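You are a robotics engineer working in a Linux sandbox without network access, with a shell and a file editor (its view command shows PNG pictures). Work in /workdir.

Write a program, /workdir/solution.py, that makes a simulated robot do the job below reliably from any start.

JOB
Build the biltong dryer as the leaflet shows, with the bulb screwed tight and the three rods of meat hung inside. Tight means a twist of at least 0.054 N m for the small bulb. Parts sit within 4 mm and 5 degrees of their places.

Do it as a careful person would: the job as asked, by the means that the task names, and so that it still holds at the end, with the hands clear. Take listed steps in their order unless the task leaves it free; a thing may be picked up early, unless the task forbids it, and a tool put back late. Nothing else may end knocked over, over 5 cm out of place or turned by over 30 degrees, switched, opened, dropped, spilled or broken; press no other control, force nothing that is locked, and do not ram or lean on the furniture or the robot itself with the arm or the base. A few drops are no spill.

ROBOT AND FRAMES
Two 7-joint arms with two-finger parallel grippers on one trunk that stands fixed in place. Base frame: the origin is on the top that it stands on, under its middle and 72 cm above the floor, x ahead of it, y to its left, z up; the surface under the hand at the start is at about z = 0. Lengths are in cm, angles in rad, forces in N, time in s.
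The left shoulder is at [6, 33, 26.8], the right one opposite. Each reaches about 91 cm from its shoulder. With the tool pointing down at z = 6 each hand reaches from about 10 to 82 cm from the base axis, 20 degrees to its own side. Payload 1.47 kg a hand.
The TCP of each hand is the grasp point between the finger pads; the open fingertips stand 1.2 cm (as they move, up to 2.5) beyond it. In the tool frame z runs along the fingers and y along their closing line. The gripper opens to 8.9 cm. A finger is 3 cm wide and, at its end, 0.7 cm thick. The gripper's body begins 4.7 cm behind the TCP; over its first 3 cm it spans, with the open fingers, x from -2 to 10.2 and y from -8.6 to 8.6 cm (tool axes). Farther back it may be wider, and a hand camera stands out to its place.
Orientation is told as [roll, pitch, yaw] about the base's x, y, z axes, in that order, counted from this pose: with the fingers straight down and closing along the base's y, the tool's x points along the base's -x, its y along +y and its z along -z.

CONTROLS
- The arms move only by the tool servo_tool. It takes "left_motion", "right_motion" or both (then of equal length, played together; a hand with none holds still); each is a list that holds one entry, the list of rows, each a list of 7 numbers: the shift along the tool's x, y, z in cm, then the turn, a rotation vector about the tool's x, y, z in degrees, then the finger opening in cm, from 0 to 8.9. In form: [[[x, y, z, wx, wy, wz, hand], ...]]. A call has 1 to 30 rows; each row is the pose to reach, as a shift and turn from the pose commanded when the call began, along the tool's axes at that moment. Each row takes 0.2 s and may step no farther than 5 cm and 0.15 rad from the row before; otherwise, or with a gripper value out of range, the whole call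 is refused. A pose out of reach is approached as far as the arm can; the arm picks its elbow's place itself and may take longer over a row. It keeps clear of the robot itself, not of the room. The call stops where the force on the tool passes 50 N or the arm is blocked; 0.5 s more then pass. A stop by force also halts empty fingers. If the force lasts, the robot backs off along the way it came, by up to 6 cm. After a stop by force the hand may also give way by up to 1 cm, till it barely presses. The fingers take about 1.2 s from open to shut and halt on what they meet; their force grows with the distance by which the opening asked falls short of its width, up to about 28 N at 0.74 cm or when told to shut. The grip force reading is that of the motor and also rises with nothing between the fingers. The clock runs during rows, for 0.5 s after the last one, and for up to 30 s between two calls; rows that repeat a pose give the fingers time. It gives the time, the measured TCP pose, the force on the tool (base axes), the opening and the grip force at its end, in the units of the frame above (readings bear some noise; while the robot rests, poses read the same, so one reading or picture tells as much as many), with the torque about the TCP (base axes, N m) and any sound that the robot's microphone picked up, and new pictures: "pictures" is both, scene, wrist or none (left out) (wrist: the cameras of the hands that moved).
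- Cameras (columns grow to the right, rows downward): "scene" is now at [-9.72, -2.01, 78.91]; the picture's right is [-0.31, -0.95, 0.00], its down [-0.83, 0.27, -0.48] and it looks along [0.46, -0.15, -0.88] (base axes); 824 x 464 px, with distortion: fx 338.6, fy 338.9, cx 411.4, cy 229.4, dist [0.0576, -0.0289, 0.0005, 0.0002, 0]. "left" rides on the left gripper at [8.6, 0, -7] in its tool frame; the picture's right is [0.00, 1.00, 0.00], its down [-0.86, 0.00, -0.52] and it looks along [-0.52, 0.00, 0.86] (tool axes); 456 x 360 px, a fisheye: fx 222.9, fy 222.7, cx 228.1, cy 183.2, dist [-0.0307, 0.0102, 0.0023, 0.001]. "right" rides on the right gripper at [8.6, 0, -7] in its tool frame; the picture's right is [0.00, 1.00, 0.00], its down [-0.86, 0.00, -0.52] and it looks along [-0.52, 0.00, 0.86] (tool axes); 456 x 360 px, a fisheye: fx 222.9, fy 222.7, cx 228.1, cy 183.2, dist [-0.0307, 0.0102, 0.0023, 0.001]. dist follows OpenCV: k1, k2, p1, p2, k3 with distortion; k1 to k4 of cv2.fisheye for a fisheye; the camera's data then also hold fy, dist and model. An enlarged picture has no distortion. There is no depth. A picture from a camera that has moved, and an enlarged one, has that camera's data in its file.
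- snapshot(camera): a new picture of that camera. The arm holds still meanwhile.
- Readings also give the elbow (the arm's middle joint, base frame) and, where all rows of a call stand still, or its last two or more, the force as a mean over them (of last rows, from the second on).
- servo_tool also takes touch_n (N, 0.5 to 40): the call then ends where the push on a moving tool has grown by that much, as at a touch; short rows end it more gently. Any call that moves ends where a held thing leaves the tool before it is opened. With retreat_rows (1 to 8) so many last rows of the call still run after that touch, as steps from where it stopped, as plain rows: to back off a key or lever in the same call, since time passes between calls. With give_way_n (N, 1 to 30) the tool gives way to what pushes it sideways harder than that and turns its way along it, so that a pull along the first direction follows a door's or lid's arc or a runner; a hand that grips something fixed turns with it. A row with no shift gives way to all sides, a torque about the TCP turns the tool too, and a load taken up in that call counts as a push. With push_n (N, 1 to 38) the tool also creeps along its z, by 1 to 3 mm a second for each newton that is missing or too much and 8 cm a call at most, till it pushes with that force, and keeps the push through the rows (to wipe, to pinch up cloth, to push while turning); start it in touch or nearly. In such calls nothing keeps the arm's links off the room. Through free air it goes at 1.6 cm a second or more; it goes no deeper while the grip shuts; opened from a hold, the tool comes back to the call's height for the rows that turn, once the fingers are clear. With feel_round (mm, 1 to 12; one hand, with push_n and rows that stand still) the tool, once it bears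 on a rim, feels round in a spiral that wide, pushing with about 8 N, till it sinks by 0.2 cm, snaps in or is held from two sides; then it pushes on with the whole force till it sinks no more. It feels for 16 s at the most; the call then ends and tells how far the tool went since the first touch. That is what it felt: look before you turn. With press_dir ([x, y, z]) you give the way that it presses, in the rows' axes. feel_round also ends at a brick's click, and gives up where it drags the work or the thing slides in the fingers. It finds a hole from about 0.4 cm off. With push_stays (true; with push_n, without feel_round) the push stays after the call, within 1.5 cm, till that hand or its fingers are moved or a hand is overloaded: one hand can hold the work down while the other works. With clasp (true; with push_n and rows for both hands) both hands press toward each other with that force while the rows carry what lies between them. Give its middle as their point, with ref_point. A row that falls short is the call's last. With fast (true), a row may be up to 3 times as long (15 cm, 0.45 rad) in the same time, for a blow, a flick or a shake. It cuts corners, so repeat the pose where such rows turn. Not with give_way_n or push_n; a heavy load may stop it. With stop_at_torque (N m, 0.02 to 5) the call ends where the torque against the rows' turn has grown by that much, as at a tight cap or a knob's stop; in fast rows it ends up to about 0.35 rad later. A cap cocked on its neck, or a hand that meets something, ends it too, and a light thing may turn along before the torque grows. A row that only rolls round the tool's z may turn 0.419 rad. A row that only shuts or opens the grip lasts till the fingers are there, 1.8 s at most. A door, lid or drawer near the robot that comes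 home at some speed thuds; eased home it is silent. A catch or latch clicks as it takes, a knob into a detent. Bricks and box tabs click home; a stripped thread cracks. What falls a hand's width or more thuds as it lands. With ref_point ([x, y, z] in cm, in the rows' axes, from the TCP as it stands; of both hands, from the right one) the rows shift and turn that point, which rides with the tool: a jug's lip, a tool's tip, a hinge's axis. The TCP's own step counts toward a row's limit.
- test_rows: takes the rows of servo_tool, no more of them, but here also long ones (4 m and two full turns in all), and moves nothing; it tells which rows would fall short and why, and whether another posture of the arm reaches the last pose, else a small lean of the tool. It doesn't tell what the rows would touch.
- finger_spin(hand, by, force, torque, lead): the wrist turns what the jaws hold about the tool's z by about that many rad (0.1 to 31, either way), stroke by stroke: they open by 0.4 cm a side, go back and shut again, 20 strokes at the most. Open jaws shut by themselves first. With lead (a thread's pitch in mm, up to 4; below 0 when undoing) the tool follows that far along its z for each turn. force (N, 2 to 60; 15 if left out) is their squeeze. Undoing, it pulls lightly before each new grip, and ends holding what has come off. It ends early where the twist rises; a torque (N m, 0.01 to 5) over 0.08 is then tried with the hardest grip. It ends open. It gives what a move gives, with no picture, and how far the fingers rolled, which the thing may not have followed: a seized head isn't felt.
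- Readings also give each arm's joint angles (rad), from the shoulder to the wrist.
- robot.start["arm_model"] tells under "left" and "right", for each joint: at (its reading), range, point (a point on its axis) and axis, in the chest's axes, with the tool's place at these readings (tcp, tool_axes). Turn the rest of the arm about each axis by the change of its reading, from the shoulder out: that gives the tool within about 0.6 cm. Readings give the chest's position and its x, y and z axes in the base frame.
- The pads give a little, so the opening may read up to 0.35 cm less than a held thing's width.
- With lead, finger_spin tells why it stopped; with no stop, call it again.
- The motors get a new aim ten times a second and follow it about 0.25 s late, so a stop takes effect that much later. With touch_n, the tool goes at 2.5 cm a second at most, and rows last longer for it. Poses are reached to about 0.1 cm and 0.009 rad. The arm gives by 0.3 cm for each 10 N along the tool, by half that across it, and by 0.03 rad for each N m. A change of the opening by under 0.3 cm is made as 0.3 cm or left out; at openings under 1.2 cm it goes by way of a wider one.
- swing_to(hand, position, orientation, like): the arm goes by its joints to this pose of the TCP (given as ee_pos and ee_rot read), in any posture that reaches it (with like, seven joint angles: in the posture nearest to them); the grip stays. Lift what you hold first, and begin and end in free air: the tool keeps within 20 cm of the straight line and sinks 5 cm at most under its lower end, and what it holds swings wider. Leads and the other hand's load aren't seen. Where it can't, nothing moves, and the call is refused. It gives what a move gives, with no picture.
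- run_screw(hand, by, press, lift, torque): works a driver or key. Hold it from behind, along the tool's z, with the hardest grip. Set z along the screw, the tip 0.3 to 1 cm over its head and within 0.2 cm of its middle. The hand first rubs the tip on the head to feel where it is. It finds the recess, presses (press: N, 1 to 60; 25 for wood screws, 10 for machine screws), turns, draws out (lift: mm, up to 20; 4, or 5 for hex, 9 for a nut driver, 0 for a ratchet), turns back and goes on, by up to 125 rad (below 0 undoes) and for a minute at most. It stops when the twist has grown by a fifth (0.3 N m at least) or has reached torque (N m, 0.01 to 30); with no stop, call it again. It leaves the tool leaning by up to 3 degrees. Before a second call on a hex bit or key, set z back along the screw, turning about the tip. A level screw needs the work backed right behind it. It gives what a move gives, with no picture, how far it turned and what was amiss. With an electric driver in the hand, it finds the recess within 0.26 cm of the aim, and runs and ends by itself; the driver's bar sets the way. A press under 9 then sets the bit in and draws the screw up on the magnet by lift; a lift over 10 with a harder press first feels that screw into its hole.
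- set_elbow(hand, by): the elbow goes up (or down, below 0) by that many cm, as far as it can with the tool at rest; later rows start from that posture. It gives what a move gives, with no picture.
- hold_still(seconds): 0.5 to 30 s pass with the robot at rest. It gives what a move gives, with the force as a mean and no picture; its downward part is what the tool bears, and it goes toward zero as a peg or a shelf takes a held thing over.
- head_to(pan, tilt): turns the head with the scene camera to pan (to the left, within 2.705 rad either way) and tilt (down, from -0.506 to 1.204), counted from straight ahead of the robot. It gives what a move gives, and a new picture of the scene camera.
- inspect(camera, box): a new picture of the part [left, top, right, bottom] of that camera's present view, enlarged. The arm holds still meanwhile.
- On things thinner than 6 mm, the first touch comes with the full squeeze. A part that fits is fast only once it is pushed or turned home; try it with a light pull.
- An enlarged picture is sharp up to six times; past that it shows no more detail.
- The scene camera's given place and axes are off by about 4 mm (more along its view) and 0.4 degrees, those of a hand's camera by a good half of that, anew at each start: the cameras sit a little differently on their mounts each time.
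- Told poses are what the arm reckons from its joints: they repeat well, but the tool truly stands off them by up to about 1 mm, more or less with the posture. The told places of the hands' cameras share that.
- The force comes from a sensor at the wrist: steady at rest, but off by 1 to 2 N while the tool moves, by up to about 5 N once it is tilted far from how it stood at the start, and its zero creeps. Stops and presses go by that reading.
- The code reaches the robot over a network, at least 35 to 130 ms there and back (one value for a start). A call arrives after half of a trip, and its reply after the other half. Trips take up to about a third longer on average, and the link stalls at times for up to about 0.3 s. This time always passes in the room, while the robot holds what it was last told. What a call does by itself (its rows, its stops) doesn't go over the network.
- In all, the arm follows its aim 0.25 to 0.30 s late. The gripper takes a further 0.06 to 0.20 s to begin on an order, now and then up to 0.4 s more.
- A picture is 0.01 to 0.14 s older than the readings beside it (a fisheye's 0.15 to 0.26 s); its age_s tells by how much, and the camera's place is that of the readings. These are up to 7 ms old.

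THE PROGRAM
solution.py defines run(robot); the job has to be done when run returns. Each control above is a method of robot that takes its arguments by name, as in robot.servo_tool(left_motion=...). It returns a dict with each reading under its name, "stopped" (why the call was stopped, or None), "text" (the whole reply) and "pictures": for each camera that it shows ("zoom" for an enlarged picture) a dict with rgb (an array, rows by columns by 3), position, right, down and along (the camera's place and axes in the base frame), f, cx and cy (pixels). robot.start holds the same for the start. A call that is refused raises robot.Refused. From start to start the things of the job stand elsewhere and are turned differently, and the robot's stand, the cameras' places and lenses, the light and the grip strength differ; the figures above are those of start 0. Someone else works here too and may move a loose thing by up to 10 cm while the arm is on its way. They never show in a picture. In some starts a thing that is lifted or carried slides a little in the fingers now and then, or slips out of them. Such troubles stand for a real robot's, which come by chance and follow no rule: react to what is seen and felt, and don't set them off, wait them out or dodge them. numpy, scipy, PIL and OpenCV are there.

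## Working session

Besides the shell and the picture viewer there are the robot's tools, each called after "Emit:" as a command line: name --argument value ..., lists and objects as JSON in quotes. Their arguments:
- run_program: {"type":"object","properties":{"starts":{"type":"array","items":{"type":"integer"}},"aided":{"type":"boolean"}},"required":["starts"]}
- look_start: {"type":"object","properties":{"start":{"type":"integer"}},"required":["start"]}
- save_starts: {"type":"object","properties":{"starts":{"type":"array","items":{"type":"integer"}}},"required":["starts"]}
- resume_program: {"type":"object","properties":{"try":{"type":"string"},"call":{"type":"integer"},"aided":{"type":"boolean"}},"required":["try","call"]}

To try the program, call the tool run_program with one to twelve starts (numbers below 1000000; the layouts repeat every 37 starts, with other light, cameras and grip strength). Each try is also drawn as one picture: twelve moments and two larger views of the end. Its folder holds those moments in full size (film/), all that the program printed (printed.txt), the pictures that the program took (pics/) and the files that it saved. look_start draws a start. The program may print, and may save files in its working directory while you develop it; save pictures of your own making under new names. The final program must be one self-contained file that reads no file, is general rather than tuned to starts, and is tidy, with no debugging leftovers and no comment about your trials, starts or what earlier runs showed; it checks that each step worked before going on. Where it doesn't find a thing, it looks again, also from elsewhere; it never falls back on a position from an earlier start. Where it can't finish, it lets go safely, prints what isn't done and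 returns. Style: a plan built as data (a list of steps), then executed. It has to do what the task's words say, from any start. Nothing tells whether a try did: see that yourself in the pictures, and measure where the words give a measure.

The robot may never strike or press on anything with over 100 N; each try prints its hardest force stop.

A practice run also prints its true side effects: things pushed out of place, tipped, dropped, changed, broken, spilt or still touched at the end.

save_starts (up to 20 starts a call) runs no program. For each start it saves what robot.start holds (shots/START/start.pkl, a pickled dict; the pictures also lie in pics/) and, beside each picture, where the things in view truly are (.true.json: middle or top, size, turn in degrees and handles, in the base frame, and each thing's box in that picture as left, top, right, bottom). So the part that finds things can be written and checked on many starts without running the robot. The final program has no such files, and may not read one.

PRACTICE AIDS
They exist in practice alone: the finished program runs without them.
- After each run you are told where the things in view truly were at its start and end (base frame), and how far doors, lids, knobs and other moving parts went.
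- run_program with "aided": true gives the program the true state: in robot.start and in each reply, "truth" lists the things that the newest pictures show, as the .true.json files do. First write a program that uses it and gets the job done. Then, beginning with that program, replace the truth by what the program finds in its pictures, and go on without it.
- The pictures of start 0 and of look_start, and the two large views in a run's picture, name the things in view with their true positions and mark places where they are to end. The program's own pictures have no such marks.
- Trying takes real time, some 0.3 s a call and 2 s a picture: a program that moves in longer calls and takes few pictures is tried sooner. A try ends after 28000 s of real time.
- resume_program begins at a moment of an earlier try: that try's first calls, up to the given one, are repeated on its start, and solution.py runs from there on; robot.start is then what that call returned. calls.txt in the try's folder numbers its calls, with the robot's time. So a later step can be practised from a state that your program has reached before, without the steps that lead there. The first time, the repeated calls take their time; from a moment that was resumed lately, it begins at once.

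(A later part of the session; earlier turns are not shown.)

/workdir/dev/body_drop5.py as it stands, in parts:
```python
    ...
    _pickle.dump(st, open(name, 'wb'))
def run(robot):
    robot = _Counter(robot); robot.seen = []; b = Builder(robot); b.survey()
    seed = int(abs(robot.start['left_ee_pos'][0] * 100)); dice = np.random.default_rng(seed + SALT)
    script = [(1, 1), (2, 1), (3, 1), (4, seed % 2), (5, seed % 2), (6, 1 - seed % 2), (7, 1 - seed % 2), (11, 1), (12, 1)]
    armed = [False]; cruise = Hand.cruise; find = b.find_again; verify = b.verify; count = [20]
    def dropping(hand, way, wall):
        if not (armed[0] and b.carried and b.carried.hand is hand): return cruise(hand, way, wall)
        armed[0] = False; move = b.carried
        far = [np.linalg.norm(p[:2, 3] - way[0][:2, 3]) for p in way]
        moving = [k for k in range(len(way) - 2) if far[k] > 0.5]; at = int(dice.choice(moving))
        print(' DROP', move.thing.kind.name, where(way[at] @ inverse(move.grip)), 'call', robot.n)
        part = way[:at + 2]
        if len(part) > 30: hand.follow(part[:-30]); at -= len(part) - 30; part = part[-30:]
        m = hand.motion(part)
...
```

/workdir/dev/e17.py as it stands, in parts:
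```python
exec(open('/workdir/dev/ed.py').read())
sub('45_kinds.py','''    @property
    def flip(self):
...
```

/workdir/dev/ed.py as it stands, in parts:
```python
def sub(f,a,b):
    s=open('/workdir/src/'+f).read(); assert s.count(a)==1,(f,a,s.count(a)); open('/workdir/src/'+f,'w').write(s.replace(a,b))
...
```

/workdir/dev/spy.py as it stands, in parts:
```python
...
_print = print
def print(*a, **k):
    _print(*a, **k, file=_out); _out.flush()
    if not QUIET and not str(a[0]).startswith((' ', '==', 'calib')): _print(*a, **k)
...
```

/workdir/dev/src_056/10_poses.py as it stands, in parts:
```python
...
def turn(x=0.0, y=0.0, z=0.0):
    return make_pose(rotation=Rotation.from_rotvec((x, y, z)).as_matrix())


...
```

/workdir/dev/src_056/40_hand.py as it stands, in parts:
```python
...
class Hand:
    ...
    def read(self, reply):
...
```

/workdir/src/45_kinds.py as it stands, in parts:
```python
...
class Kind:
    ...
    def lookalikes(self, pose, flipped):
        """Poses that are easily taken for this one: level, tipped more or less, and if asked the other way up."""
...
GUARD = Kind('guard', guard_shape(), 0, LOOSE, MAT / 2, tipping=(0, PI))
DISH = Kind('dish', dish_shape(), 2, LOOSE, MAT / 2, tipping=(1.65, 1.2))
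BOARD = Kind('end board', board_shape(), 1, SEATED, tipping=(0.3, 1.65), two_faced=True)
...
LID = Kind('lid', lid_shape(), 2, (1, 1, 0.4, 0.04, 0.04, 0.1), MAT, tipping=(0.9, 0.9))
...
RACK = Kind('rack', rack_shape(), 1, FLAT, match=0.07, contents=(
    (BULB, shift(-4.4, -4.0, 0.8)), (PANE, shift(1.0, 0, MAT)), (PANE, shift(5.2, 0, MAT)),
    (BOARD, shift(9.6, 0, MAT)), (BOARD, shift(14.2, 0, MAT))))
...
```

Emit:
run_program --starts '[0,1,2,3,5,7,8,9,12,20]' --aided true

```text
start 0: the program crashed; ended at 488 s after 236 calls; force stops 0; side effects: none; picture: runs/060_start0/film.png
truly, at the start (base frame, cm): dryer base middle [31.0, -13.5, 2.2], turned -90.0 degrees; bulb guard middle [14.9, 19.5, 3.3], turned 173.0 degrees; drip dish middle [19.7, 35.7, 1.7], turned -165.0 degrees; end board middle [48.1, 23.0, 8.1], turned 180.0 degrees; window pane middle [39.5, 23.0, 7.4], turned -90.0 degrees; drip dish middle [32.5, 38.8, 1.8], turned 174.0 degrees; end board middle [52.7, 23.0, 8.1], turned 180.0 degrees; window pane middle [43.7, 23.0, 7.4], turned -90.0 degrees; rod of biltong middle [44.6, -51.1, 8.6], turned -88.0 degrees; rod of biltong middle [48.8, -51.0, 8.6], turned -88.0 degrees; rod of biltong middle [53.0, -50.8, 8.6], turned -88.0 degrees; dryer lid middle [23.8, -55.3, 2.3], turned -5.0 degrees; round fan middle [25.5, 16.0, 2.2], turned -90.0 degrees; small bulb middle [34.1, 19.0, 3.3], turned -90.0 degrees; biltong dryer leaflet middle [53.3, -14.1, 13.3], turned -89.0 degrees; panel rack middle [38.5, 23.0, 1.6], turned -90.0 degrees
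truly, at the end (base frame, cm): dryer base middle [31.0, -13.5, 2.2], turned -90.0 degrees; bulb guard middle [31.2, -13.5, 5.7], turned 167.0 degrees; drip dish middle [31.3, -6.7, 2.3], turned 91.0 degrees; end board middle [48.1, 23.0, 8.1], turned 180.0 degrees; window pane middle [39.7, 23.0, 7.4], turned -90.0 degrees; drip dish middle [38.0, 2.8, 2.7], turned 173.0 degrees; end board middle [52.7, 23.0, 8.1], turned 180.0 degrees; window pane middle [43.7, 23.0, 7.4], turned -90.0 degrees; rod of biltong middle [44.6, -51.1, 8.6], turned -88.0 degrees; rod of biltong middle [48.8, -51.0, 8.6], turned -88.0 degrees; rod of biltong middle [53.0, -50.8, 8.6], turned -88.0 degrees; dryer lid middle [23.8, -55.3, 2.3], turned -5.0 degrees; round fan middle [25.5, 16.0, 2.2], turned -90.0 degrees; small bulb middle [34.1, 19.0, 3.3], turned -90.0 degrees; panel rack middle [38.5, 23.0, 1.6], turned -90.0 degrees; rod stand middle [39.6, -51.3, 7.1], turned -88.0 degrees
Traceback (most recent call last):
  File "solution.py", line 2072, in run
    b.perform(PLAN[k])
    ~~~~~~~~~^^^^^^^^^
  File "solution.py", line 1950, in perform
    self.attempt(step, thing)
    ~~~~~~~~~~~~^^^^^^^^^^^^^
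  File "solution.py", line 1933, in attempt
    self.find_again(thing.holder or thing)
    ~~~~~~~~~~~~~~~^^^^^^^^^^^^^^^^^^^^^^^
  File "solution.py", line 2058, in finding
    try: find(thing)
         ~~~~^^^^^^^
  File "solution.py", line 1623, in find_again
    fits = self.verify(thing, self.matches(thing, pictures, around, landings))
  File "solution.py", line 2063, in verifying
    print(' WIDE up to shot', len(_LOG)); fits = verify(thing, poses)
                                                 ~~~~~~^^^^^^^^^^^^^^
  File "solution.py", line 1608, in verify
    starts = here[1:3] + [other for pose in here[:2] for other in kind.lookalikes(pose, thing.handled)]
                                                                  ~~~~~~~~~~~~~~~^^^^^^^^^^^^^^^^^^^^^
  File "solution.py", line 1019, in lookalikes
    return poses + [pose @ self.flip] * (flipped and (lies or not self.turns))
                   ~~~~~~~~~~~~~~~~~~~^~~~~~~~~~~~~~~~~~~~~~~~~~~~~~~~~~~~~~~~
TypeError: can't multiply sequence by non-int of type 'numpy.bool'

start 1: the program crashed; ended at 185 s after 89 calls; force stops 0; side effects: none; picture: runs/060_start1/film.png
truly, at the start (base frame, cm): dryer base middle [31.0, -13.5, 2.2], turned -90.0 degrees; bulb guard middle [61.7, 23.4, 3.3], turned -132.0 degrees; drip dish middle [26.2, 39.8, 1.7], turned -177.0 degrees; end board middle [48.1, 23.0, 8.1], turned 180.0 degrees; window pane middle [39.5, 23.0, 7.4], turned -90.0 degrees; drip dish middle [27.6, 29.1, 2.0], turned 97.0 degrees; end board middle [52.7, 23.0, 8.1], turned 180.0 degrees; window pane middle [43.7, 23.0, 7.4], turned -90.0 degrees; rod of biltong middle [36.4, -54.1, 8.6], turned -89.0 degrees; rod of biltong middle [40.6, -54.0, 8.6], turned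 -89.0 degrees; rod of biltong middle [44.8, -53.9, 8.6], turned -89.0 degrees; dryer lid middle [16.5, -60.1, 2.3], turned -23.0 degrees; round fan middle [18.9, 16.8, 1.5], turned 45.0 degrees; small bulb middle [34.1, 19.0, 3.3], turned -90.0 degrees; biltong dryer leaflet middle [55.7, -14.8, 13.3], turned -87.0 degrees; panel rack middle [38.5, 23.0, 1.6], turned -90.0 degrees
truly, at the end (base frame, cm): dryer base middle [31.0, -13.5, 2.2], turned -90.0 degrees; bulb guard middle [62.2, 23.9, 2.6], turned 140.0 degrees; drip dish middle [26.2, 39.8, 1.7], turned -177.0 degrees; end board middle [48.1, 23.0, 8.1], turned 180.0 degrees; window pane middle [39.5, 23.0, 7.4], turned -90.0 degrees; drip dish middle [27.6, 29.1, 2.0], turned 97.0 degrees; end board middle [52.7, 23.0, 8.1], turned 180.0 degrees; window pane middle [43.7, 23.0, 7.4], turned -90.0 degrees; rod of biltong middle [36.4, -54.1, 8.6], turned -89.0 degrees; rod of biltong middle [40.6, -54.0, 8.6], turned -89.0 degrees; rod of biltong middle [44.8, -53.9, 8.6], turned -89.0 degrees; dryer lid middle [16.5, -60.1, 2.3], turned -23.0 degrees; round fan middle [18.9, 16.8, 1.5], turned 45.0 degrees; small bulb middle [34.1, 19.0, 3.3], turned -90.0 degrees; rod stand middle [31.4, -54.2, 7.1], turned -89.0 degrees; panel rack middle [38.5, 23.0, 1.6], turned -90.0 degrees
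Traceback (most recent call last):
  File "solution.py", line 2072, in run
    b.perform(PLAN[k])
    ~~~~~~~~~^^^^^^^^^
  File "solution.py", line 1950, in perform
    self.attempt(step, thing)
    ~~~~~~~~~~~~^^^^^^^^^^^^^
  File "solution.py", line 1933, in attempt
    self.find_again(thing.holder or thing)
    ~~~~~~~~~~~~~~~^^^^^^^^^^^^^^^^^^^^^^^
  File "solution.py", line 2058, in finding
    try: find(thing)
         ~~~~^^^^^^^
  File "solution.py", line 1623, in find_again
    fits = self.verify(thing, self.matches(thing, pictures, around, landings))
  File "solution.py", line 2063, in verifying
    print(' WIDE up to shot', len(_LOG)); fits = verify(thing, poses)
                                                 ~~~~~~^^^^^^^^^^^^^^
  File "solution.py", line 1608, in verify
    starts = here[1:3] + [other for pose in here[:2] for other in kind.lookalikes(pose, thing.handled)]
                                                                  ~~~~~~~~~~~~~~~^^^^^^^^^^^^^^^^^^^^^
  File "solution.py", line 1019, in lookalikes
    return poses + [pose @ self.flip] * (flipped and (lies or not self.turns))
                   ~~~~~~~~~~~~~~~~~~~^~~~~~~~~~~~~~~~~~~~~~~~~~~~~~~~~~~~~~~~
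TypeError: can't multiply sequence by non-int of type 'numpy.bool'

start 2: the program crashed; ended at 177 s after 84 calls; force stops 0; side effects: none; picture: runs/060_start2/film.png
truly, at the start (base frame, cm): dryer base middle [26.0, -8.5, 2.2], turned -90.0 degrees; bulb guard middle [56.9, 26.6, 3.3], turned 130.0 degrees; drip dish middle [22.3, 25.5, 2.0], turned 164.0 degrees; end board middle [43.1, 28.0, 8.1], turned 180.0 degrees; window pane middle [34.5, 28.0, 7.4], turned -90.0 degrees; drip dish middle [25.6, 48.0, 1.3], turned 72.0 degrees; end board middle [47.7, 28.0, 8.1], turned 180.0 degrees; window pane middle [38.7, 28.0, 7.4], turned -90.0 degrees; rod of biltong middle [37.4, -47.9, 8.6], turned -98.0 degrees; rod of biltong middle [41.6, -48.4, 8.6], turned -98.0 degrees; rod of biltong middle [45.7, -49.0, 8.6], turned -98.0 degrees; dryer lid middle [24.3, -46.0, 2.3], turned -98.0 degrees; round fan middle [4.4, 21.6, 1.5], turned -60.0 degrees; small bulb middle [29.1, 24.0, 3.3], turned -90.0 degrees; biltong dryer leaflet middle [48.5, -8.5, 13.3], turned -90.0 degrees; panel rack middle [33.5, 28.0, 1.6], turned -90.0 degrees
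truly, at the end (base frame, cm): dryer base middle [26.0, -8.5, 2.2], turned -90.0 degrees; bulb guard middle [41.6, 17.8, 5.6], turned 179.0 degrees; drip dish middle [22.3, 25.5, 2.0], turned 164.0 degrees; end board middle [43.1, 28.0, 8.1], turned 180.0 degrees; window pane middle [34.5, 28.0, 7.4], turned -90.0 degrees; drip dish middle [25.6, 48.0, 1.3], turned 72.0 degrees; end board middle [47.7, 28.0, 8.1], turned 180.0 degrees; window pane middle [38.7, 28.0, 7.4], turned -90.0 degrees; rod of biltong middle [37.4, -47.9, 8.6], turned -98.0 degrees; rod of biltong middle [41.6, -48.4, 8.6], turned -98.0 degrees; rod of biltong middle [45.7, -49.0, 8.6], turned -98.0 degrees; dryer lid middle [24.3, -46.0, 2.3], turned -98.0 degrees; round fan middle [4.4, 21.6, 1.5], turned -60.0 degrees; small bulb middle [29.1, 24.0, 3.3], turned -90.0 degrees; panel rack middle [33.5, 28.0, 1.6], turned -90.0 degrees; rod stand middle [32.5, -47.2, 7.1], turned -98.0 degrees
Traceback (most recent call last):
  File "solution.py", line 2072, in run
    b.perform(PLAN[k])
    ~~~~~~~~~^^^^^^^^^
  File "solution.py", line 1950, in perform
    self.attempt(step, thing)
    ~~~~~~~~~~~~^^^^^^^^^^^^^
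  File "solution.py", line 1933, in attempt
    self.find_again(thing.holder or thing)
    ~~~~~~~~~~~~~~~^^^^^^^^^^^^^^^^^^^^^^^
  File "solution.py", line 2058, in finding
    try: find(thing)
         ~~~~^^^^^^^
  File "solution.py", line 1623, in find_again
    fits = self.verify(thing, self.matches(thing, pictures, around, landings))
  File "solution.py", line 2063, in verifying
    print(' WIDE up to shot', len(_LOG)); fits = verify(thing, poses)
                                                 ~~~~~~^^^^^^^^^^^^^^
  File "solution.py", line 1608, in verify
    starts = here[1:3] + [other for pose in here[:2] for other in kind.lookalikes(pose, thing.handled)]
                                                                  ~~~~~~~~~~~~~~~^^^^^^^^^^^^^^^^^^^^^
  File "solution.py", line 1019, in lookalikes
    return poses + [pose @ self.flip] * (flipped and (lies or not self.turns))
                   ~~~~~~~~~~~~~~~~~~~^~~~~~~~~~~~~~~~~~~~~~~~~~~~~~~~~~~~~~~~
TypeError: can't multiply sequence by non-int of type 'numpy.bool'

start 3: the program crashed; ended at 178 s after 86 calls; force stops 0; side effects: none; picture: runs/060_start3/film.png
truly, at the start (base frame, cm): dryer base middle [31.0, -13.5, 2.2], turned -90.0 degrees; bulb guard middle [11.3, 20.9, 3.3], turned -50.0 degrees; drip dish middle [23.9, 37.5, 1.9], turned 76.0 degrees; end board middle [48.1, 23.0, 8.1], turned 180.0 degrees; window pane middle [39.5, 23.0, 7.4], turned -90.0 degrees; drip dish middle [27.3, 25.0, 2.0], turned -90.0 degrees; end board middle [52.7, 23.0, 8.1], turned 180.0 degrees; window pane middle [43.7, 23.0, 7.4], turned -90.0 degrees; rod of biltong middle [42.3, -54.1, 8.6], turned -81.0 degrees; rod of biltong middle [46.5, -53.5, 8.6], turned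 -81.0 degrees; rod of biltong middle [50.6, -52.8, 8.6], turned -81.0 degrees; dryer lid middle [29.3, -56.2, 2.3], turned -81.0 degrees; round fan middle [25.5, 16.0, 2.2], turned -90.0 degrees; small bulb middle [34.1, 19.0, 3.3], turned -90.0 degrees; biltong dryer leaflet middle [54.0, -15.0, 13.3], turned -87.0 degrees; panel rack middle [38.5, 23.0, 1.6], turned -90.0 degrees
truly, at the end (base frame, cm): dryer base middle [31.0, -13.5, 2.2], turned -90.0 degrees; bulb guard middle [18.3, 11.5, 2.6], turned 7.0 degrees; drip dish middle [23.9, 37.5, 1.9], turned 76.0 degrees; end board middle [48.1, 23.0, 8.1], turned 180.0 degrees; window pane middle [39.5, 23.0, 7.4], turned -90.0 degrees; drip dish middle [27.3, 25.0, 2.0], turned -90.0 degrees; end board middle [52.7, 23.0, 8.1], turned 180.0 degrees; window pane middle [43.7, 23.0, 7.4], turned -90.0 degrees; rod of biltong middle [42.3, -54.1, 8.6], turned -81.0 degrees; rod of biltong middle [46.5, -53.5, 8.6], turned -81.0 degrees; rod of biltong middle [50.6, -52.8, 8.6], turned -81.0 degrees; dryer lid middle [29.3, -56.2, 2.3], turned -81.0 degrees; round fan middle [25.5, 16.0, 2.2], turned -90.0 degrees; small bulb middle [34.1, 19.0, 3.3], turned -90.0 degrees; rod stand middle [37.4, -54.9, 7.1], turned -81.0 degrees; panel rack middle [38.5, 23.0, 1.6], turned -90.0 degrees
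Traceback (most recent call last):
  File "solution.py", line 2072, in run
    b.perform(PLAN[k])
    ~~~~~~~~~^^^^^^^^^
  File "solution.py", line 1950, in perform
    self.attempt(step, thing)
    ~~~~~~~~~~~~^^^^^^^^^^^^^
  File "solution.py", line 1933, in attempt
    self.find_again(thing.holder or thing)
    ~~~~~~~~~~~~~~~^^^^^^^^^^^^^^^^^^^^^^^
  File "solution.py", line 2058, in finding
    try: find(thing)
         ~~~~^^^^^^^
  File "solution.py", line 1623, in find_again
    fits = self.verify(thing, self.matches(thing, pictures, around, landings))
  File "solution.py", line 2063, in verifying
    print(' WIDE up to shot', len(_LOG)); fits = verify(thing, poses)
                                                 ~~~~~~^^^^^^^^^^^^^^
  File "solution.py", line 1608, in verify
    starts = here[1:3] + [other for pose in here[:2] for other in kind.lookalikes(pose, thing.handled)]
                                                                  ~~~~~~~~~~~~~~~^^^^^^^^^^^^^^^^^^^^^
  File "solution.py", line 1019, in lookalikes
    return poses + [pose @ self.flip] * (flipped and (lies or not self.turns))
                   ~~~~~~~~~~~~~~~~~~~^~~~~~~~~~~~~~~~~~~~~~~~~~~~~~~~~~~~~~~~
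TypeError: can't multiply sequence by non-int of type 'numpy.bool'

start 5: the program crashed; ended at 444 s after 202 calls; force stops 0; side effects: none; picture: runs/060_start5/film.png
truly, at the start (base frame, cm): dryer base middle [31.0, -8.5, 2.2], turned -90.0 degrees; bulb guard middle [33.3, 17.0, 4.0], turned -90.0 degrees; drip dish middle [24.6, 43.0, 1.9], turned -56.0 degrees; end board middle [48.1, 28.0, 8.1], turned 180.0 degrees; window pane middle [39.5, 28.0, 7.4], turned -90.0 degrees; drip dish middle [17.0, 22.7, 1.3], turned -11.0 degrees; end board middle [52.7, 28.0, 8.1], turned 180.0 degrees; window pane middle [43.7, 28.0, 7.4], turned -90.0 degrees; rod of biltong middle [45.9, -50.5, 8.6], turned -104.0 degrees; rod of biltong middle [49.9, -51.6, 8.6], turned -104.0 degrees; rod of biltong middle [54.0, -52.6, 8.6], turned -104.0 degrees; dryer lid middle [34.2, -51.1, 2.3], turned -99.0 degrees; round fan middle [34.7, 36.1, 2.2], turned -88.0 degrees; small bulb middle [34.1, 24.0, 3.3], turned -90.0 degrees; biltong dryer leaflet middle [53.5, -8.5, 13.3], turned -90.0 degrees; panel rack middle [38.5, 28.0, 1.6], turned -90.0 degrees
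truly, at the end (base frame, cm): dryer base middle [31.0, -8.5, 2.2], turned -90.0 degrees; bulb guard middle [31.2, -8.5, 5.7], turned -115.0 degrees; drip dish middle [23.9, 20.6, 2.0], turned 162.0 degrees; end board middle [48.1, 28.0, 8.1], turned 180.0 degrees; window pane middle [39.5, 28.0, 7.4], turned -90.0 degrees; drip dish middle [17.0, 22.7, 1.3], turned -11.0 degrees; end board middle [52.7, 28.0, 8.1], turned 180.0 degrees; window pane middle [43.7, 28.0, 7.4], turned -90.0 degrees; rod of biltong middle [45.9, -50.5, 8.6], turned -104.0 degrees; rod of biltong middle [49.9, -51.6, 8.6], turned -104.0 degrees; rod of biltong middle [54.0, -52.6, 8.6], turned -104.0 degrees; dryer lid middle [34.2, -51.1, 2.3], turned -99.0 degrees; round fan middle [34.7, 36.1, 2.2], turned -88.0 degrees; small bulb middle [34.1, 24.0, 3.3], turned -90.0 degrees; panel rack middle [38.5, 28.0, 1.6], turned -90.0 degrees; rod stand middle [41.0, -49.3, 7.1], turned -104.0 degrees
Traceback (most recent call last):
  File "solution.py", line 2072, in run
    b.perform(PLAN[k])
    ~~~~~~~~~^^^^^^^^^
  File "solution.py", line 1950, in perform
    self.attempt(step, thing)
    ~~~~~~~~~~~~^^^^^^^^^^^^^
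  File "solution.py", line 1933, in attempt
    self.find_again(thing.holder or thing)
    ~~~~~~~~~~~~~~~^^^^^^^^^^^^^^^^^^^^^^^
  File "solution.py", line 2058, in finding
    try: find(thing)
         ~~~~^^^^^^^
  File "solution.py", line 1623, in find_again
    fits = self.verify(thing, self.matches(thing, pictures, around, landings))
  File "solution.py", line 2063, in verifying
    print(' WIDE up to shot', len(_LOG)); fits = verify(thing, poses)
                                                 ~~~~~~^^^^^^^^^^^^^^
  File "solution.py", line 1608, in verify
    starts = here[1:3] + [other for pose in here[:2] for other in kind.lookalikes(pose, thing.handled)]
                                                                  ~~~~~~~~~~~~~~~^^^^^^^^^^^^^^^^^^^^^
  File "solution.py", line 1019, in lookalikes
    return poses + [pose @ self.flip] * (flipped and (lies or not self.turns))
                   ~~~~~~~~~~~~~~~~~~~^~~~~~~~~~~~~~~~~~~~~~~~~~~~~~~~~~~~~~~~
TypeError: can't multiply sequence by non-int of type 'numpy.bool'

start 7: the program crashed; ended at 180 s after 87 calls; force stops 0; side effects: none; picture: runs/060_start7/film.png
truly, at the start (base frame, cm): dryer base middle [26.0, -13.5, 2.2], turned -90.0 degrees; bulb guard middle [22.1, 15.4, 4.0], turned -73.0 degrees; drip dish middle [22.0, 39.6, 1.7], turned 104.0 degrees; end board middle [43.1, 23.0, 8.1], turned 180.0 degrees; window pane middle [34.5, 23.0, 7.4], turned -90.0 degrees; drip dish middle [22.3, 25.0, 2.0], turned -90.0 degrees; end board middle [47.7, 23.0, 8.1], turned 180.0 degrees; window pane middle [38.7, 23.0, 7.4], turned -90.0 degrees; rod of biltong middle [47.5, -52.3, 8.6], turned -96.0 degrees; rod of biltong middle [51.7, -52.8, 8.6], turned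 -96.0 degrees; rod of biltong middle [55.9, -53.2, 8.6], turned -96.0 degrees; dryer lid middle [26.2, -54.7, 2.3], turned -25.0 degrees; round fan middle [5.7, 14.7, 1.5], turned -95.0 degrees; small bulb middle [29.1, 19.0, 3.3], turned -90.0 degrees; biltong dryer leaflet middle [47.8, -13.7, 13.3], turned -91.0 degrees; panel rack middle [33.5, 23.0, 1.6], turned -90.0 degrees
truly, at the end (base frame, cm): dryer base middle [26.0, -13.5, 2.2], turned -90.0 degrees; bulb guard middle [25.0, 5.7, 2.6], turned 0.0 degrees; drip dish middle [22.0, 39.6, 1.7], turned 104.0 degrees; end board middle [43.1, 23.0, 8.1], turned 180.0 degrees; window pane middle [34.5, 23.0, 7.4], turned -90.0 degrees; drip dish middle [22.3, 25.0, 2.0], turned -90.0 degrees; end board middle [47.7, 23.0, 8.1], turned 180.0 degrees; window pane middle [38.7, 23.0, 7.4], turned -90.0 degrees; rod of biltong middle [47.5, -52.3, 8.6], turned -96.0 degrees; rod of biltong middle [51.7, -52.8, 8.6], turned -96.0 degrees; rod of biltong middle [55.9, -53.2, 8.6], turned -96.0 degrees; dryer lid middle [26.2, -54.7, 2.3], turned -25.0 degrees; round fan middle [5.7, 14.7, 1.5], turned -95.0 degrees; small bulb middle [29.1, 19.0, 3.3], turned -90.0 degrees; panel rack middle [33.5, 23.0, 1.6], turned -90.0 degrees; rod stand middle [42.6, -51.8, 7.1], turned -96.0 degrees
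Traceback (most recent call last):
  File "solution.py", line 2072, in run
    b.perform(PLAN[k])
    ~~~~~~~~~^^^^^^^^^
  File "solution.py", line 1950, in perform
    self.attempt(step, thing)
    ~~~~~~~~~~~~^^^^^^^^^^^^^
  File "solution.py", line 1933, in attempt
    self.find_again(thing.holder or thing)
    ~~~~~~~~~~~~~~~^^^^^^^^^^^^^^^^^^^^^^^
  File "solution.py", line 2058, in finding
    try: find(thing)
         ~~~~^^^^^^^
  File "solution.py", line 1623, in find_again
    fits = self.verify(thing, self.matches(thing, pictures, around, landings))
  File "solution.py", line 2063, in verifying
    print(' WIDE up to shot', len(_LOG)); fits = verify(thing, poses)
                                                 ~~~~~~^^^^^^^^^^^^^^
  File "solution.py", line 1608, in verify
    starts = here[1:3] + [other for pose in here[:2] for other in kind.lookalikes(pose, thing.handled)]
                                                                  ~~~~~~~~~~~~~~~^^^^^^^^^^^^^^^^^^^^^
  File "solution.py", line 1019, in lookalikes
    return poses + [pose @ self.flip] * (flipped and (lies or not self.turns))
                   ~~~~~~~~~~~~~~~~~~~^~~~~~~~~~~~~~~~~~~~~~~~~~~~~~~~~~~~~~~~
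TypeError: can't multiply sequence by non-int of type 'numpy.bool'

start 8: the program crashed; ended at 189 s after 89 calls; force stops 0; side effects: none; picture: runs/060_start8/film.png
truly, at the start (base frame, cm): dryer base middle [31.0, -13.5, 2.2], turned -90.0 degrees; bulb guard middle [33.2, 14.0, 4.0], turned -93.0 degrees; drip dish middle [20.1, 37.5, 1.7], turned 54.0 degrees; end board middle [48.4, 24.4, 8.1], turned 177.0 degrees; window pane middle [39.8, 24.7, 7.4], turned -93.0 degrees; drip dish middle [31.4, 34.8, 2.0], turned 29.0 degrees; end board middle [53.0, 24.2, 8.1], turned 177.0 degrees; window pane middle [44.0, 24.6, 7.4], turned -93.0 degrees; rod of biltong middle [42.9, -53.4, 8.6], turned -99.0 degrees; rod of biltong middle [47.1, -54.1, 8.6], turned -99.0 degrees; rod of biltong middle [51.2, -54.7, 8.6], turned -99.0 degrees; dryer lid middle [29.9, -51.3, 2.3], turned -99.0 degrees; round fan middle [25.5, 18.4, 2.2], turned -93.0 degrees; small bulb middle [34.3, 21.0, 3.3], turned -93.0 degrees; biltong dryer leaflet middle [52.9, -13.0, 13.3], turned -88.0 degrees; panel rack middle [38.8, 24.8, 1.6], turned -93.0 degrees
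truly, at the end (base frame, cm): dryer base middle [31.0, -13.5, 2.2], turned -90.0 degrees; bulb guard middle [28.2, 5.7, 2.6], turned -21.0 degrees; drip dish middle [20.1, 37.5, 1.7], turned 54.0 degrees; end board middle [48.4, 24.4, 8.1], turned 177.0 degrees; window pane middle [39.8, 24.7, 7.4], turned -93.0 degrees; drip dish middle [31.4, 34.8, 2.0], turned 29.0 degrees; end board middle [53.0, 24.2, 8.1], turned 177.0 degrees; window pane middle [44.0, 24.6, 7.4], turned -93.0 degrees; rod of biltong middle [42.9, -53.4, 8.6], turned -99.0 degrees; rod of biltong middle [47.1, -54.1, 8.6], turned -99.0 degrees; rod of biltong middle [51.2, -54.7, 8.6], turned -99.0 degrees; dryer lid middle [29.9, -51.3, 2.3], turned -99.0 degrees; round fan middle [25.6, 18.4, 2.2], turned -93.0 degrees; small bulb middle [34.3, 21.0, 3.3], turned -93.0 degrees; rod stand middle [38.0, -52.6, 7.1], turned -99.0 degrees; panel rack middle [38.8, 24.8, 1.6], turned -93.0 degrees
Traceback (most recent call last):
  File "solution.py", line 2072, in run
    b.perform(PLAN[k])
    ~~~~~~~~~^^^^^^^^^
  File "solution.py", line 1950, in perform
    self.attempt(step, thing)
    ~~~~~~~~~~~~^^^^^^^^^^^^^
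  File "solution.py", line 1933, in attempt
    self.find_again(thing.holder or thing)
    ~~~~~~~~~~~~~~~^^^^^^^^^^^^^^^^^^^^^^^
  File "solution.py", line 2058, in finding
    try: find(thing)
         ~~~~^^^^^^^
  File "solution.py", line 1623, in find_again
    fits = self.verify(thing, self.matches(thing, pictures, around, landings))
  File "solution.py", line 2063, in verifying
    print(' WIDE up to shot', len(_LOG)); fits = verify(thing, poses)
                                                 ~~~~~~^^^^^^^^^^^^^^
  File "solution.py", line 1608, in verify
    starts = here[1:3] + [other for pose in here[:2] for other in kind.lookalikes(pose, thing.handled)]
                                                                  ~~~~~~~~~~~~~~~^^^^^^^^^^^^^^^^^^^^^
  File "solution.py", line 1019, in lookalikes
    return poses + [pose @ self.flip] * (flipped and (lies or not self.turns))
                   ~~~~~~~~~~~~~~~~~~~^~~~~~~~~~~~~~~~~~~~~~~~~~~~~~~~~~~~~~~~
TypeError: can't multiply sequence by non-int of type 'numpy.bool'

start 9: the program crashed; ended at 195 s after 90 calls; force stops 0; side effects: none; picture: runs/060_start9/film.png
truly, at the start (base frame, cm): dryer base middle [31.1, 1.5, 2.2], turned -90.0 degrees; bulb guard middle [34.1, 28.4, 4.0], turned -90.0 degrees; drip dish middle [34.0, 51.2, 2.0], turned -28.0 degrees; end board middle [49.0, 39.3, 8.1], turned 180.0 degrees; window pane middle [40.4, 39.4, 7.4], turned -90.0 degrees; drip dish middle [25.5, 39.1, 2.0], turned -91.0 degrees; end board middle [53.6, 39.3, 8.1], turned 180.0 degrees; window pane middle [44.6, 39.3, 7.4], turned -90.0 degrees; rod of biltong middle [47.1, -39.5, 8.6], turned -102.0 degrees; rod of biltong middle [51.2, -40.3, 8.6], turned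 -102.0 degrees; rod of biltong middle [55.3, -41.2, 8.6], turned -102.0 degrees; dryer lid middle [25.8, -40.5, 2.1], turned 82.0 degrees; round fan middle [22.5, 52.4, 2.1], turned 122.0 degrees; small bulb middle [35.0, 35.4, 3.3], turned -90.0 degrees; biltong dryer leaflet middle [56.0, 1.3, 13.3], turned -87.0 degrees; panel rack middle [39.4, 39.4, 1.6], turned -90.0 degrees
truly, at the end (base frame, cm): dryer base middle [31.1, 1.5, 2.2], turned -90.0 degrees; bulb guard middle [25.3, 21.1, 2.6], turned -10.0 degrees; drip dish middle [34.0, 51.2, 2.0], turned -28.0 degrees; end board middle [49.0, 39.3, 8.1], turned 180.0 degrees; window pane middle [40.4, 39.4, 7.4], turned -90.0 degrees; drip dish middle [25.5, 39.1, 2.0], turned -91.0 degrees; end board middle [53.6, 39.3, 8.1], turned 180.0 degrees; window pane middle [44.6, 39.3, 7.4], turned -90.0 degrees; rod of biltong middle [47.1, -39.5, 8.6], turned -102.0 degrees; rod of biltong middle [51.2, -40.3, 8.6], turned -102.0 degrees; rod of biltong middle [55.3, -41.2, 8.6], turned -102.0 degrees; dryer lid middle [25.8, -40.5, 2.1], turned 82.0 degrees; round fan middle [22.5, 52.4, 2.1], turned 122.0 degrees; small bulb middle [35.0, 35.4, 3.3], turned -90.0 degrees; rod stand middle [42.2, -38.5, 7.1], turned -102.0 degrees; panel rack middle [39.4, 39.4, 1.6], turned -90.0 degrees
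Traceback (most recent call last):
  File "solution.py", line 2072, in run
    b.perform(PLAN[k])
    ~~~~~~~~~^^^^^^^^^
  File "solution.py", line 1950, in perform
    self.attempt(step, thing)
    ~~~~~~~~~~~~^^^^^^^^^^^^^
  File "solution.py", line 1933, in attempt
    self.find_again(thing.holder or thing)
    ~~~~~~~~~~~~~~~^^^^^^^^^^^^^^^^^^^^^^^
  File "solution.py", line 2058, in finding
    try: find(thing)
         ~~~~^^^^^^^
  File "solution.py", line 1623, in find_again
    fits = self.verify(thing, self.matches(thing, pictures, around, landings))
  File "solution.py", line 2063, in verifying
    print(' WIDE up to shot', len(_LOG)); fits = verify(thing, poses)
                                                 ~~~~~~^^^^^^^^^^^^^^
  File "solution.py", line 1608, in verify
    starts = here[1:3] + [other for pose in here[:2] for other in kind.lookalikes(pose, thing.handled)]
                                                                  ~~~~~~~~~~~~~~~^^^^^^^^^^^^^^^^^^^^^
  File "solution.py", line 1019, in lookalikes
    return poses + [pose @ self.flip] * (flipped and (lies or not self.turns))
                   ~~~~~~~~~~~~~~~~~~~^~~~~~~~~~~~~~~~~~~~~~~~~~~~~~~~~~~~~~~~
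TypeError: can't multiply sequence by non-int of type 'numpy.bool'

start 12: the program crashed; ended at 434 s after 214 calls; force stops 0; side effects: none; picture: runs/060_start12/film.png
truly, at the start (base frame, cm): dryer base middle [26.1, -8.5, 2.2], turned -90.0 degrees; bulb guard middle [28.7, 17.5, 4.0], turned -91.0 degrees; drip dish middle [26.8, 45.5, 1.7], turned 175.0 degrees; end board middle [43.6, 28.3, 8.1], turned 179.0 degrees; window pane middle [35.0, 28.5, 7.4], turned -91.0 degrees; drip dish middle [22.8, 30.6, 2.0], turned -91.0 degrees; end board middle [48.2, 28.3, 8.1], turned 179.0 degrees; window pane middle [39.2, 28.4, 7.4], turned -91.0 degrees; rod of biltong middle [36.1, -48.5, 8.6], turned -87.0 degrees; rod of biltong middle [40.3, -48.3, 8.6], turned -87.0 degrees; rod of biltong middle [44.5, -48.1, 8.6], turned -87.0 degrees; dryer lid middle [15.1, -53.7, 2.3], turned 157.0 degrees; round fan middle [16.4, 21.6, 1.9], turned -157.0 degrees; small bulb middle [29.6, 24.5, 3.3], turned -91.0 degrees; biltong dryer leaflet middle [49.9, -8.4, 13.3], turned -89.0 degrees; panel rack middle [34.0, 28.5, 1.6], turned -91.0 degrees
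truly, at the end (base frame, cm): dryer base middle [26.0, -8.5, 2.2], turned -90.0 degrees; bulb guard middle [26.2, -8.5, 5.7], turned -120.0 degrees; drip dish middle [36.3, -15.8, 2.5], turned 180.0 degrees; end board middle [43.6, 28.3, 8.1], turned 179.0 degrees; window pane middle [35.0, 28.5, 7.4], turned -91.0 degrees; drip dish middle [26.2, -1.7, 2.3], turned -90.0 degrees; end board middle [48.2, 28.3, 8.1], turned 179.0 degrees; window pane middle [39.2, 28.4, 7.4], turned -91.0 degrees; rod of biltong middle [36.1, -48.5, 8.6], turned -87.0 degrees; rod of biltong middle [40.3, -48.3, 8.6], turned -87.0 degrees; rod of biltong middle [44.5, -48.1, 8.6], turned -87.0 degrees; dryer lid middle [15.1, -53.7, 2.3], turned 157.0 degrees; round fan middle [16.4, 21.6, 1.9], turned -157.0 degrees; small bulb middle [29.6, 24.5, 3.3], turned -91.0 degrees; rod stand middle [31.1, -48.7, 7.1], turned -87.0 degrees; biltong dryer leaflet middle [49.9, -8.4, 13.3], turned -89.0 degrees
Traceback (most recent call last):
  File "solution.py", line 2072, in run
    b.perform(PLAN[k])
    ~~~~~~~~~^^^^^^^^^
  File "solution.py", line 1950, in perform
    self.attempt(step, thing)
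    ~~~~~~~~~~~~^^^^^^^^^^^^^
  File "solution.py", line 1933, in attempt
    self.find_again(thing.holder or thing)
    ~~~~~~~~~~~~~~~^^^^^^^^^^^^^^^^^^^^^^^
  File "solution.py", line 2058, in finding
    try: find(thing)
         ~~~~^^^^^^^
  File "solution.py", line 1623, in find_again
    fits = self.verify(thing, self.matches(thing, pictures, around, landings))
  File "solution.py", line 2063, in verifying
    print(' WIDE up to shot', len(_LOG)); fits = verify(thing, poses)
                                                 ~~~~~~^^^^^^^^^^^^^^
  File "solution.py", line 1608, in verify
    starts = here[1:3] + [other for pose in here[:2] for other in kind.lookalikes(pose, thing.handled)]
                                                                  ~~~~~~~~~~~~~~~^^^^^^^^^^^^^^^^^^^^^
  File "solution.py", line 1019, in lookalikes
    return poses + [pose @ self.flip] * (flipped and (lies or not self.turns))
                   ~~~~~~~~~~~~~~~~~~~^~~~~~~~~~~~~~~~~~~~~~~~~~~~~~~~~~~~~~~~
TypeError: can't multiply sequence by non-int of type 'numpy.bool'

start 20: the program crashed; ended at 197 s after 95 calls; force stops 0; side effects: none; picture: runs/060_start20/film.png
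truly, at the start (base frame, cm): dryer base middle [31.0, -3.5, 2.2], turned -90.0 degrees; bulb guard middle [61.2, 29.1, 3.3], turned -50.0 degrees; drip dish middle [20.3, 49.6, 1.7], turned 179.0 degrees; end board middle [48.1, 33.0, 8.1], turned 180.0 degrees; window pane middle [39.5, 33.0, 7.4], turned -90.0 degrees; drip dish middle [27.3, 35.0, 2.0], turned -90.0 degrees; end board middle [52.7, 33.0, 8.1], turned 180.0 degrees; window pane middle [43.7, 33.0, 7.4], turned -90.0 degrees; rod of biltong middle [48.6, -44.0, 8.6], turned -98.0 degrees; rod of biltong middle [52.7, -44.7, 8.6], turned -98.0 degrees; rod of biltong middle [56.9, -45.3, 8.6], turned -98.0 degrees; dryer lid middle [38.7, -46.6, 2.3], turned -99.0 degrees; round fan middle [17.3, 26.9, 1.5], turned -13.0 degrees; small bulb middle [34.1, 29.0, 3.3], turned -90.0 degrees; panel rack middle [38.5, 33.0, 1.6], turned -90.0 degrees; biltong dryer leaflet middle [53.8, -3.4, 13.3], turned -90.0 degrees
truly, at the end (base frame, cm): dryer base middle [31.0, -3.5, 2.2], turned -90.0 degrees; bulb guard middle [19.7, -16.4, 3.3], turned -72.0 degrees; drip dish middle [20.3, 49.6, 1.7], turned 179.0 degrees; end board middle [48.1, 33.0, 8.1], turned 180.0 degrees; window pane middle [39.5, 33.0, 7.4], turned -90.0 degrees; drip dish middle [27.3, 35.0, 2.0], turned -90.0 degrees; end board middle [52.7, 33.0, 8.1], turned 180.0 degrees; window pane middle [43.7, 33.0, 7.4], turned -90.0 degrees; rod of biltong middle [48.6, -44.0, 8.6], turned -98.0 degrees; rod of biltong middle [52.7, -44.7, 8.6], turned -98.0 degrees; rod of biltong middle [56.9, -45.3, 8.6], turned -98.0 degrees; dryer lid middle [38.7, -46.6, 2.3], turned -99.0 degrees; round fan middle [17.3, 26.9, 1.5], turned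 -13.0 degrees; small bulb middle [34.1, 29.0, 3.3], turned -90.0 degrees; panel rack middle [38.5, 33.0, 1.6], turned -90.0 degrees; biltong dryer leaflet middle [53.8, -3.4, 13.3], turned -90.0 degrees
Traceback (most recent call last):
  File "solution.py", line 2072, in run
    b.perform(PLAN[k])
    ~~~~~~~~~^^^^^^^^^
  File "solution.py", line 1950, in perform
    self.attempt(step, thing)
    ~~~~~~~~~~~~^^^^^^^^^^^^^
  File "solution.py", line 1933, in attempt
    self.find_again(thing.holder or thing)
    ~~~~~~~~~~~~~~~^^^^^^^^^^^^^^^^^^^^^^^
  File "solution.py", line 2058, in finding
    try: find(thing)
         ~~~~^^^^^^^
  File "solution.py", line 1623, in find_again
    fits = self.verify(thing, self.matches(thing, pictures, around, landings))
  File "solution.py", line 2063, in verifying
    print(' WIDE up to shot', len(_LOG)); fits = verify(thing, poses)
                                                 ~~~~~~^^^^^^^^^^^^^^
  File "solution.py", line 1608, in verify
    starts = here[1:3] + [other for pose in here[:2] for other in kind.lookalikes(pose, thing.handled)]
                                                                  ~~~~~~~~~~~~~~~^^^^^^^^^^^^^^^^^^^^^
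  File "solution.py", line 1019, in lookalikes
    return poses + [pose @ self.flip] * (flipped and (lies or not self.turns))
                   ~~~~~~~~~~~~~~~~~~~^~~~~~~~~~~~~~~~~~~~~~~~~~~~~~~~~~~~~~~~
TypeError: can't multiply sequence by non-int of type 'numpy.bool'
```

```bash
cd /workdir; python3 - <<'E'
exec(open('/workdir/dev/ed.py').read())
sub('45_kinds.py','''        return poses + [pose @ self.flip] * (flipped and (lies or not self.turns))
''','''        return poses + [pose @ self.flip] if flipped and (lies or not self.turns) else poses
''')
s=open('/workdir/dev/body_drop5.py').read()
s=s.replace("def run(robot):\n","def run(robot):\n    try: _run(robot)\n    except Exception:\n        import traceback; print(traceback.format_exc()); _print('crash')\ndef _run(robot):\n")
open('/workdir/dev/body_drop5.py','w').write(s)
E
python3 - <<'E'
exec(open('/workdir/dev/eng.py').read())
for k in (GUARD,DISH,BOARD,LID,RACK):
    print(k.name,[len(k.lookalikes(p,f)) for p in (np.eye(4),turn(y=1.5)) for f in (False,True)])
E
grep -h "FIT\|FOUND" runs/060_start{0,5,12}/log.txt | cut -c1-150; rm -rf runs/060_*; (echo "SALT = 0; ATTEMPTS = 4; QUIET = True"; cat dev/body_drop5.py) | dev/y.sh
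```

```text
guard [2, 3, 0, 1]
dish [2, 2, 4, 5]
end board [2, 2, 4, 5]
lid [2, 2, 4, 5]
rack [2, 2, 4, 5]
 FIT 0.71 miss 0.4 (20.40 10.00 0.03 y-162.3 t8.3)
 FOUND 21 guard (20.40 10.00 0.03 y2.7 t8.3) [19.9  9.9  3.3] [([20.0, 10.0, 3.7], 170.0, 9)] shot 28 call 89
 FIT 0.69 miss 0.2 (25.89 37.28 0.54 y77.1 t7.4)
 FOUND 22 dish (25.89 37.28 0.54 y-102.9 t7.4) [25.9 37.4  1.8] [([25.7, 37.5, 1.9], 167.0, 7), ([32.5, 38.8, 1.8], 174.0, 6)] shot 54 call 161
 FOUND 23 dish (49.40 9.70 5.49 y-118.9 t91.7) [49.5  8.4  5.5] [([31.3, -6.7, 2.3], 91.0, 0), ([38.0, 2.8, 2.7], 173.0, 164)] shot 80 call 236
 FIT 0.83 miss 0.2 (29.87 13.68 0.41 y-74.0 t12.9)
 FOUND 21 guard (29.87 13.68 0.41 y-14.0 t12.9) [29.9 12.9  3.6] [([29.9, 12.9, 3.8], -100.0, 13)] shot 28 call 86
 FIT 0.65 miss 0.3 (25.88 30.72 0.72 y17.4 t0.2)
 FOUND 22 dish (25.88 30.72 0.72 y17.4 t0.2) [25.9 30.7  2. ] [([25.9, 31.0, 2.0], -73.0, 0), ([17.0, 22.7, 1.3], -11.0, 0)] shot 54 call 158
 FOUND 23 dish (46.67 15.47 5.06 y-141.2 t95.0) [46.8 14.2  4.9] [([23.9, 20.6, 2.0], 162.0, 0), ([17.0, 22.7, 1.3], -11.0, 0)] shot 70 call 202
 FIT 0.68 miss 0.1 (28.55 13.25 0.56 y15.9 t7.7)
 FOUND 21 dish (28.55 13.25 0.56 y15.9 t7.7) [28.5 13.1  1.8] [([26.8, 45.5, 1.7], 175.0, 5), ([28.5, 13.2, 1.8], -74.0, 8)] shot 45 call 131
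 FOUND 22 dish (26.10 3.69 4.49 y-1.2 t92.3) [26.1  2.4  4.4] [([36.3, -15.8, 2.5], 180.0, 30), ([26.2, -1.7, 2.3], -90.0, 0)] shot 71 call 214
```

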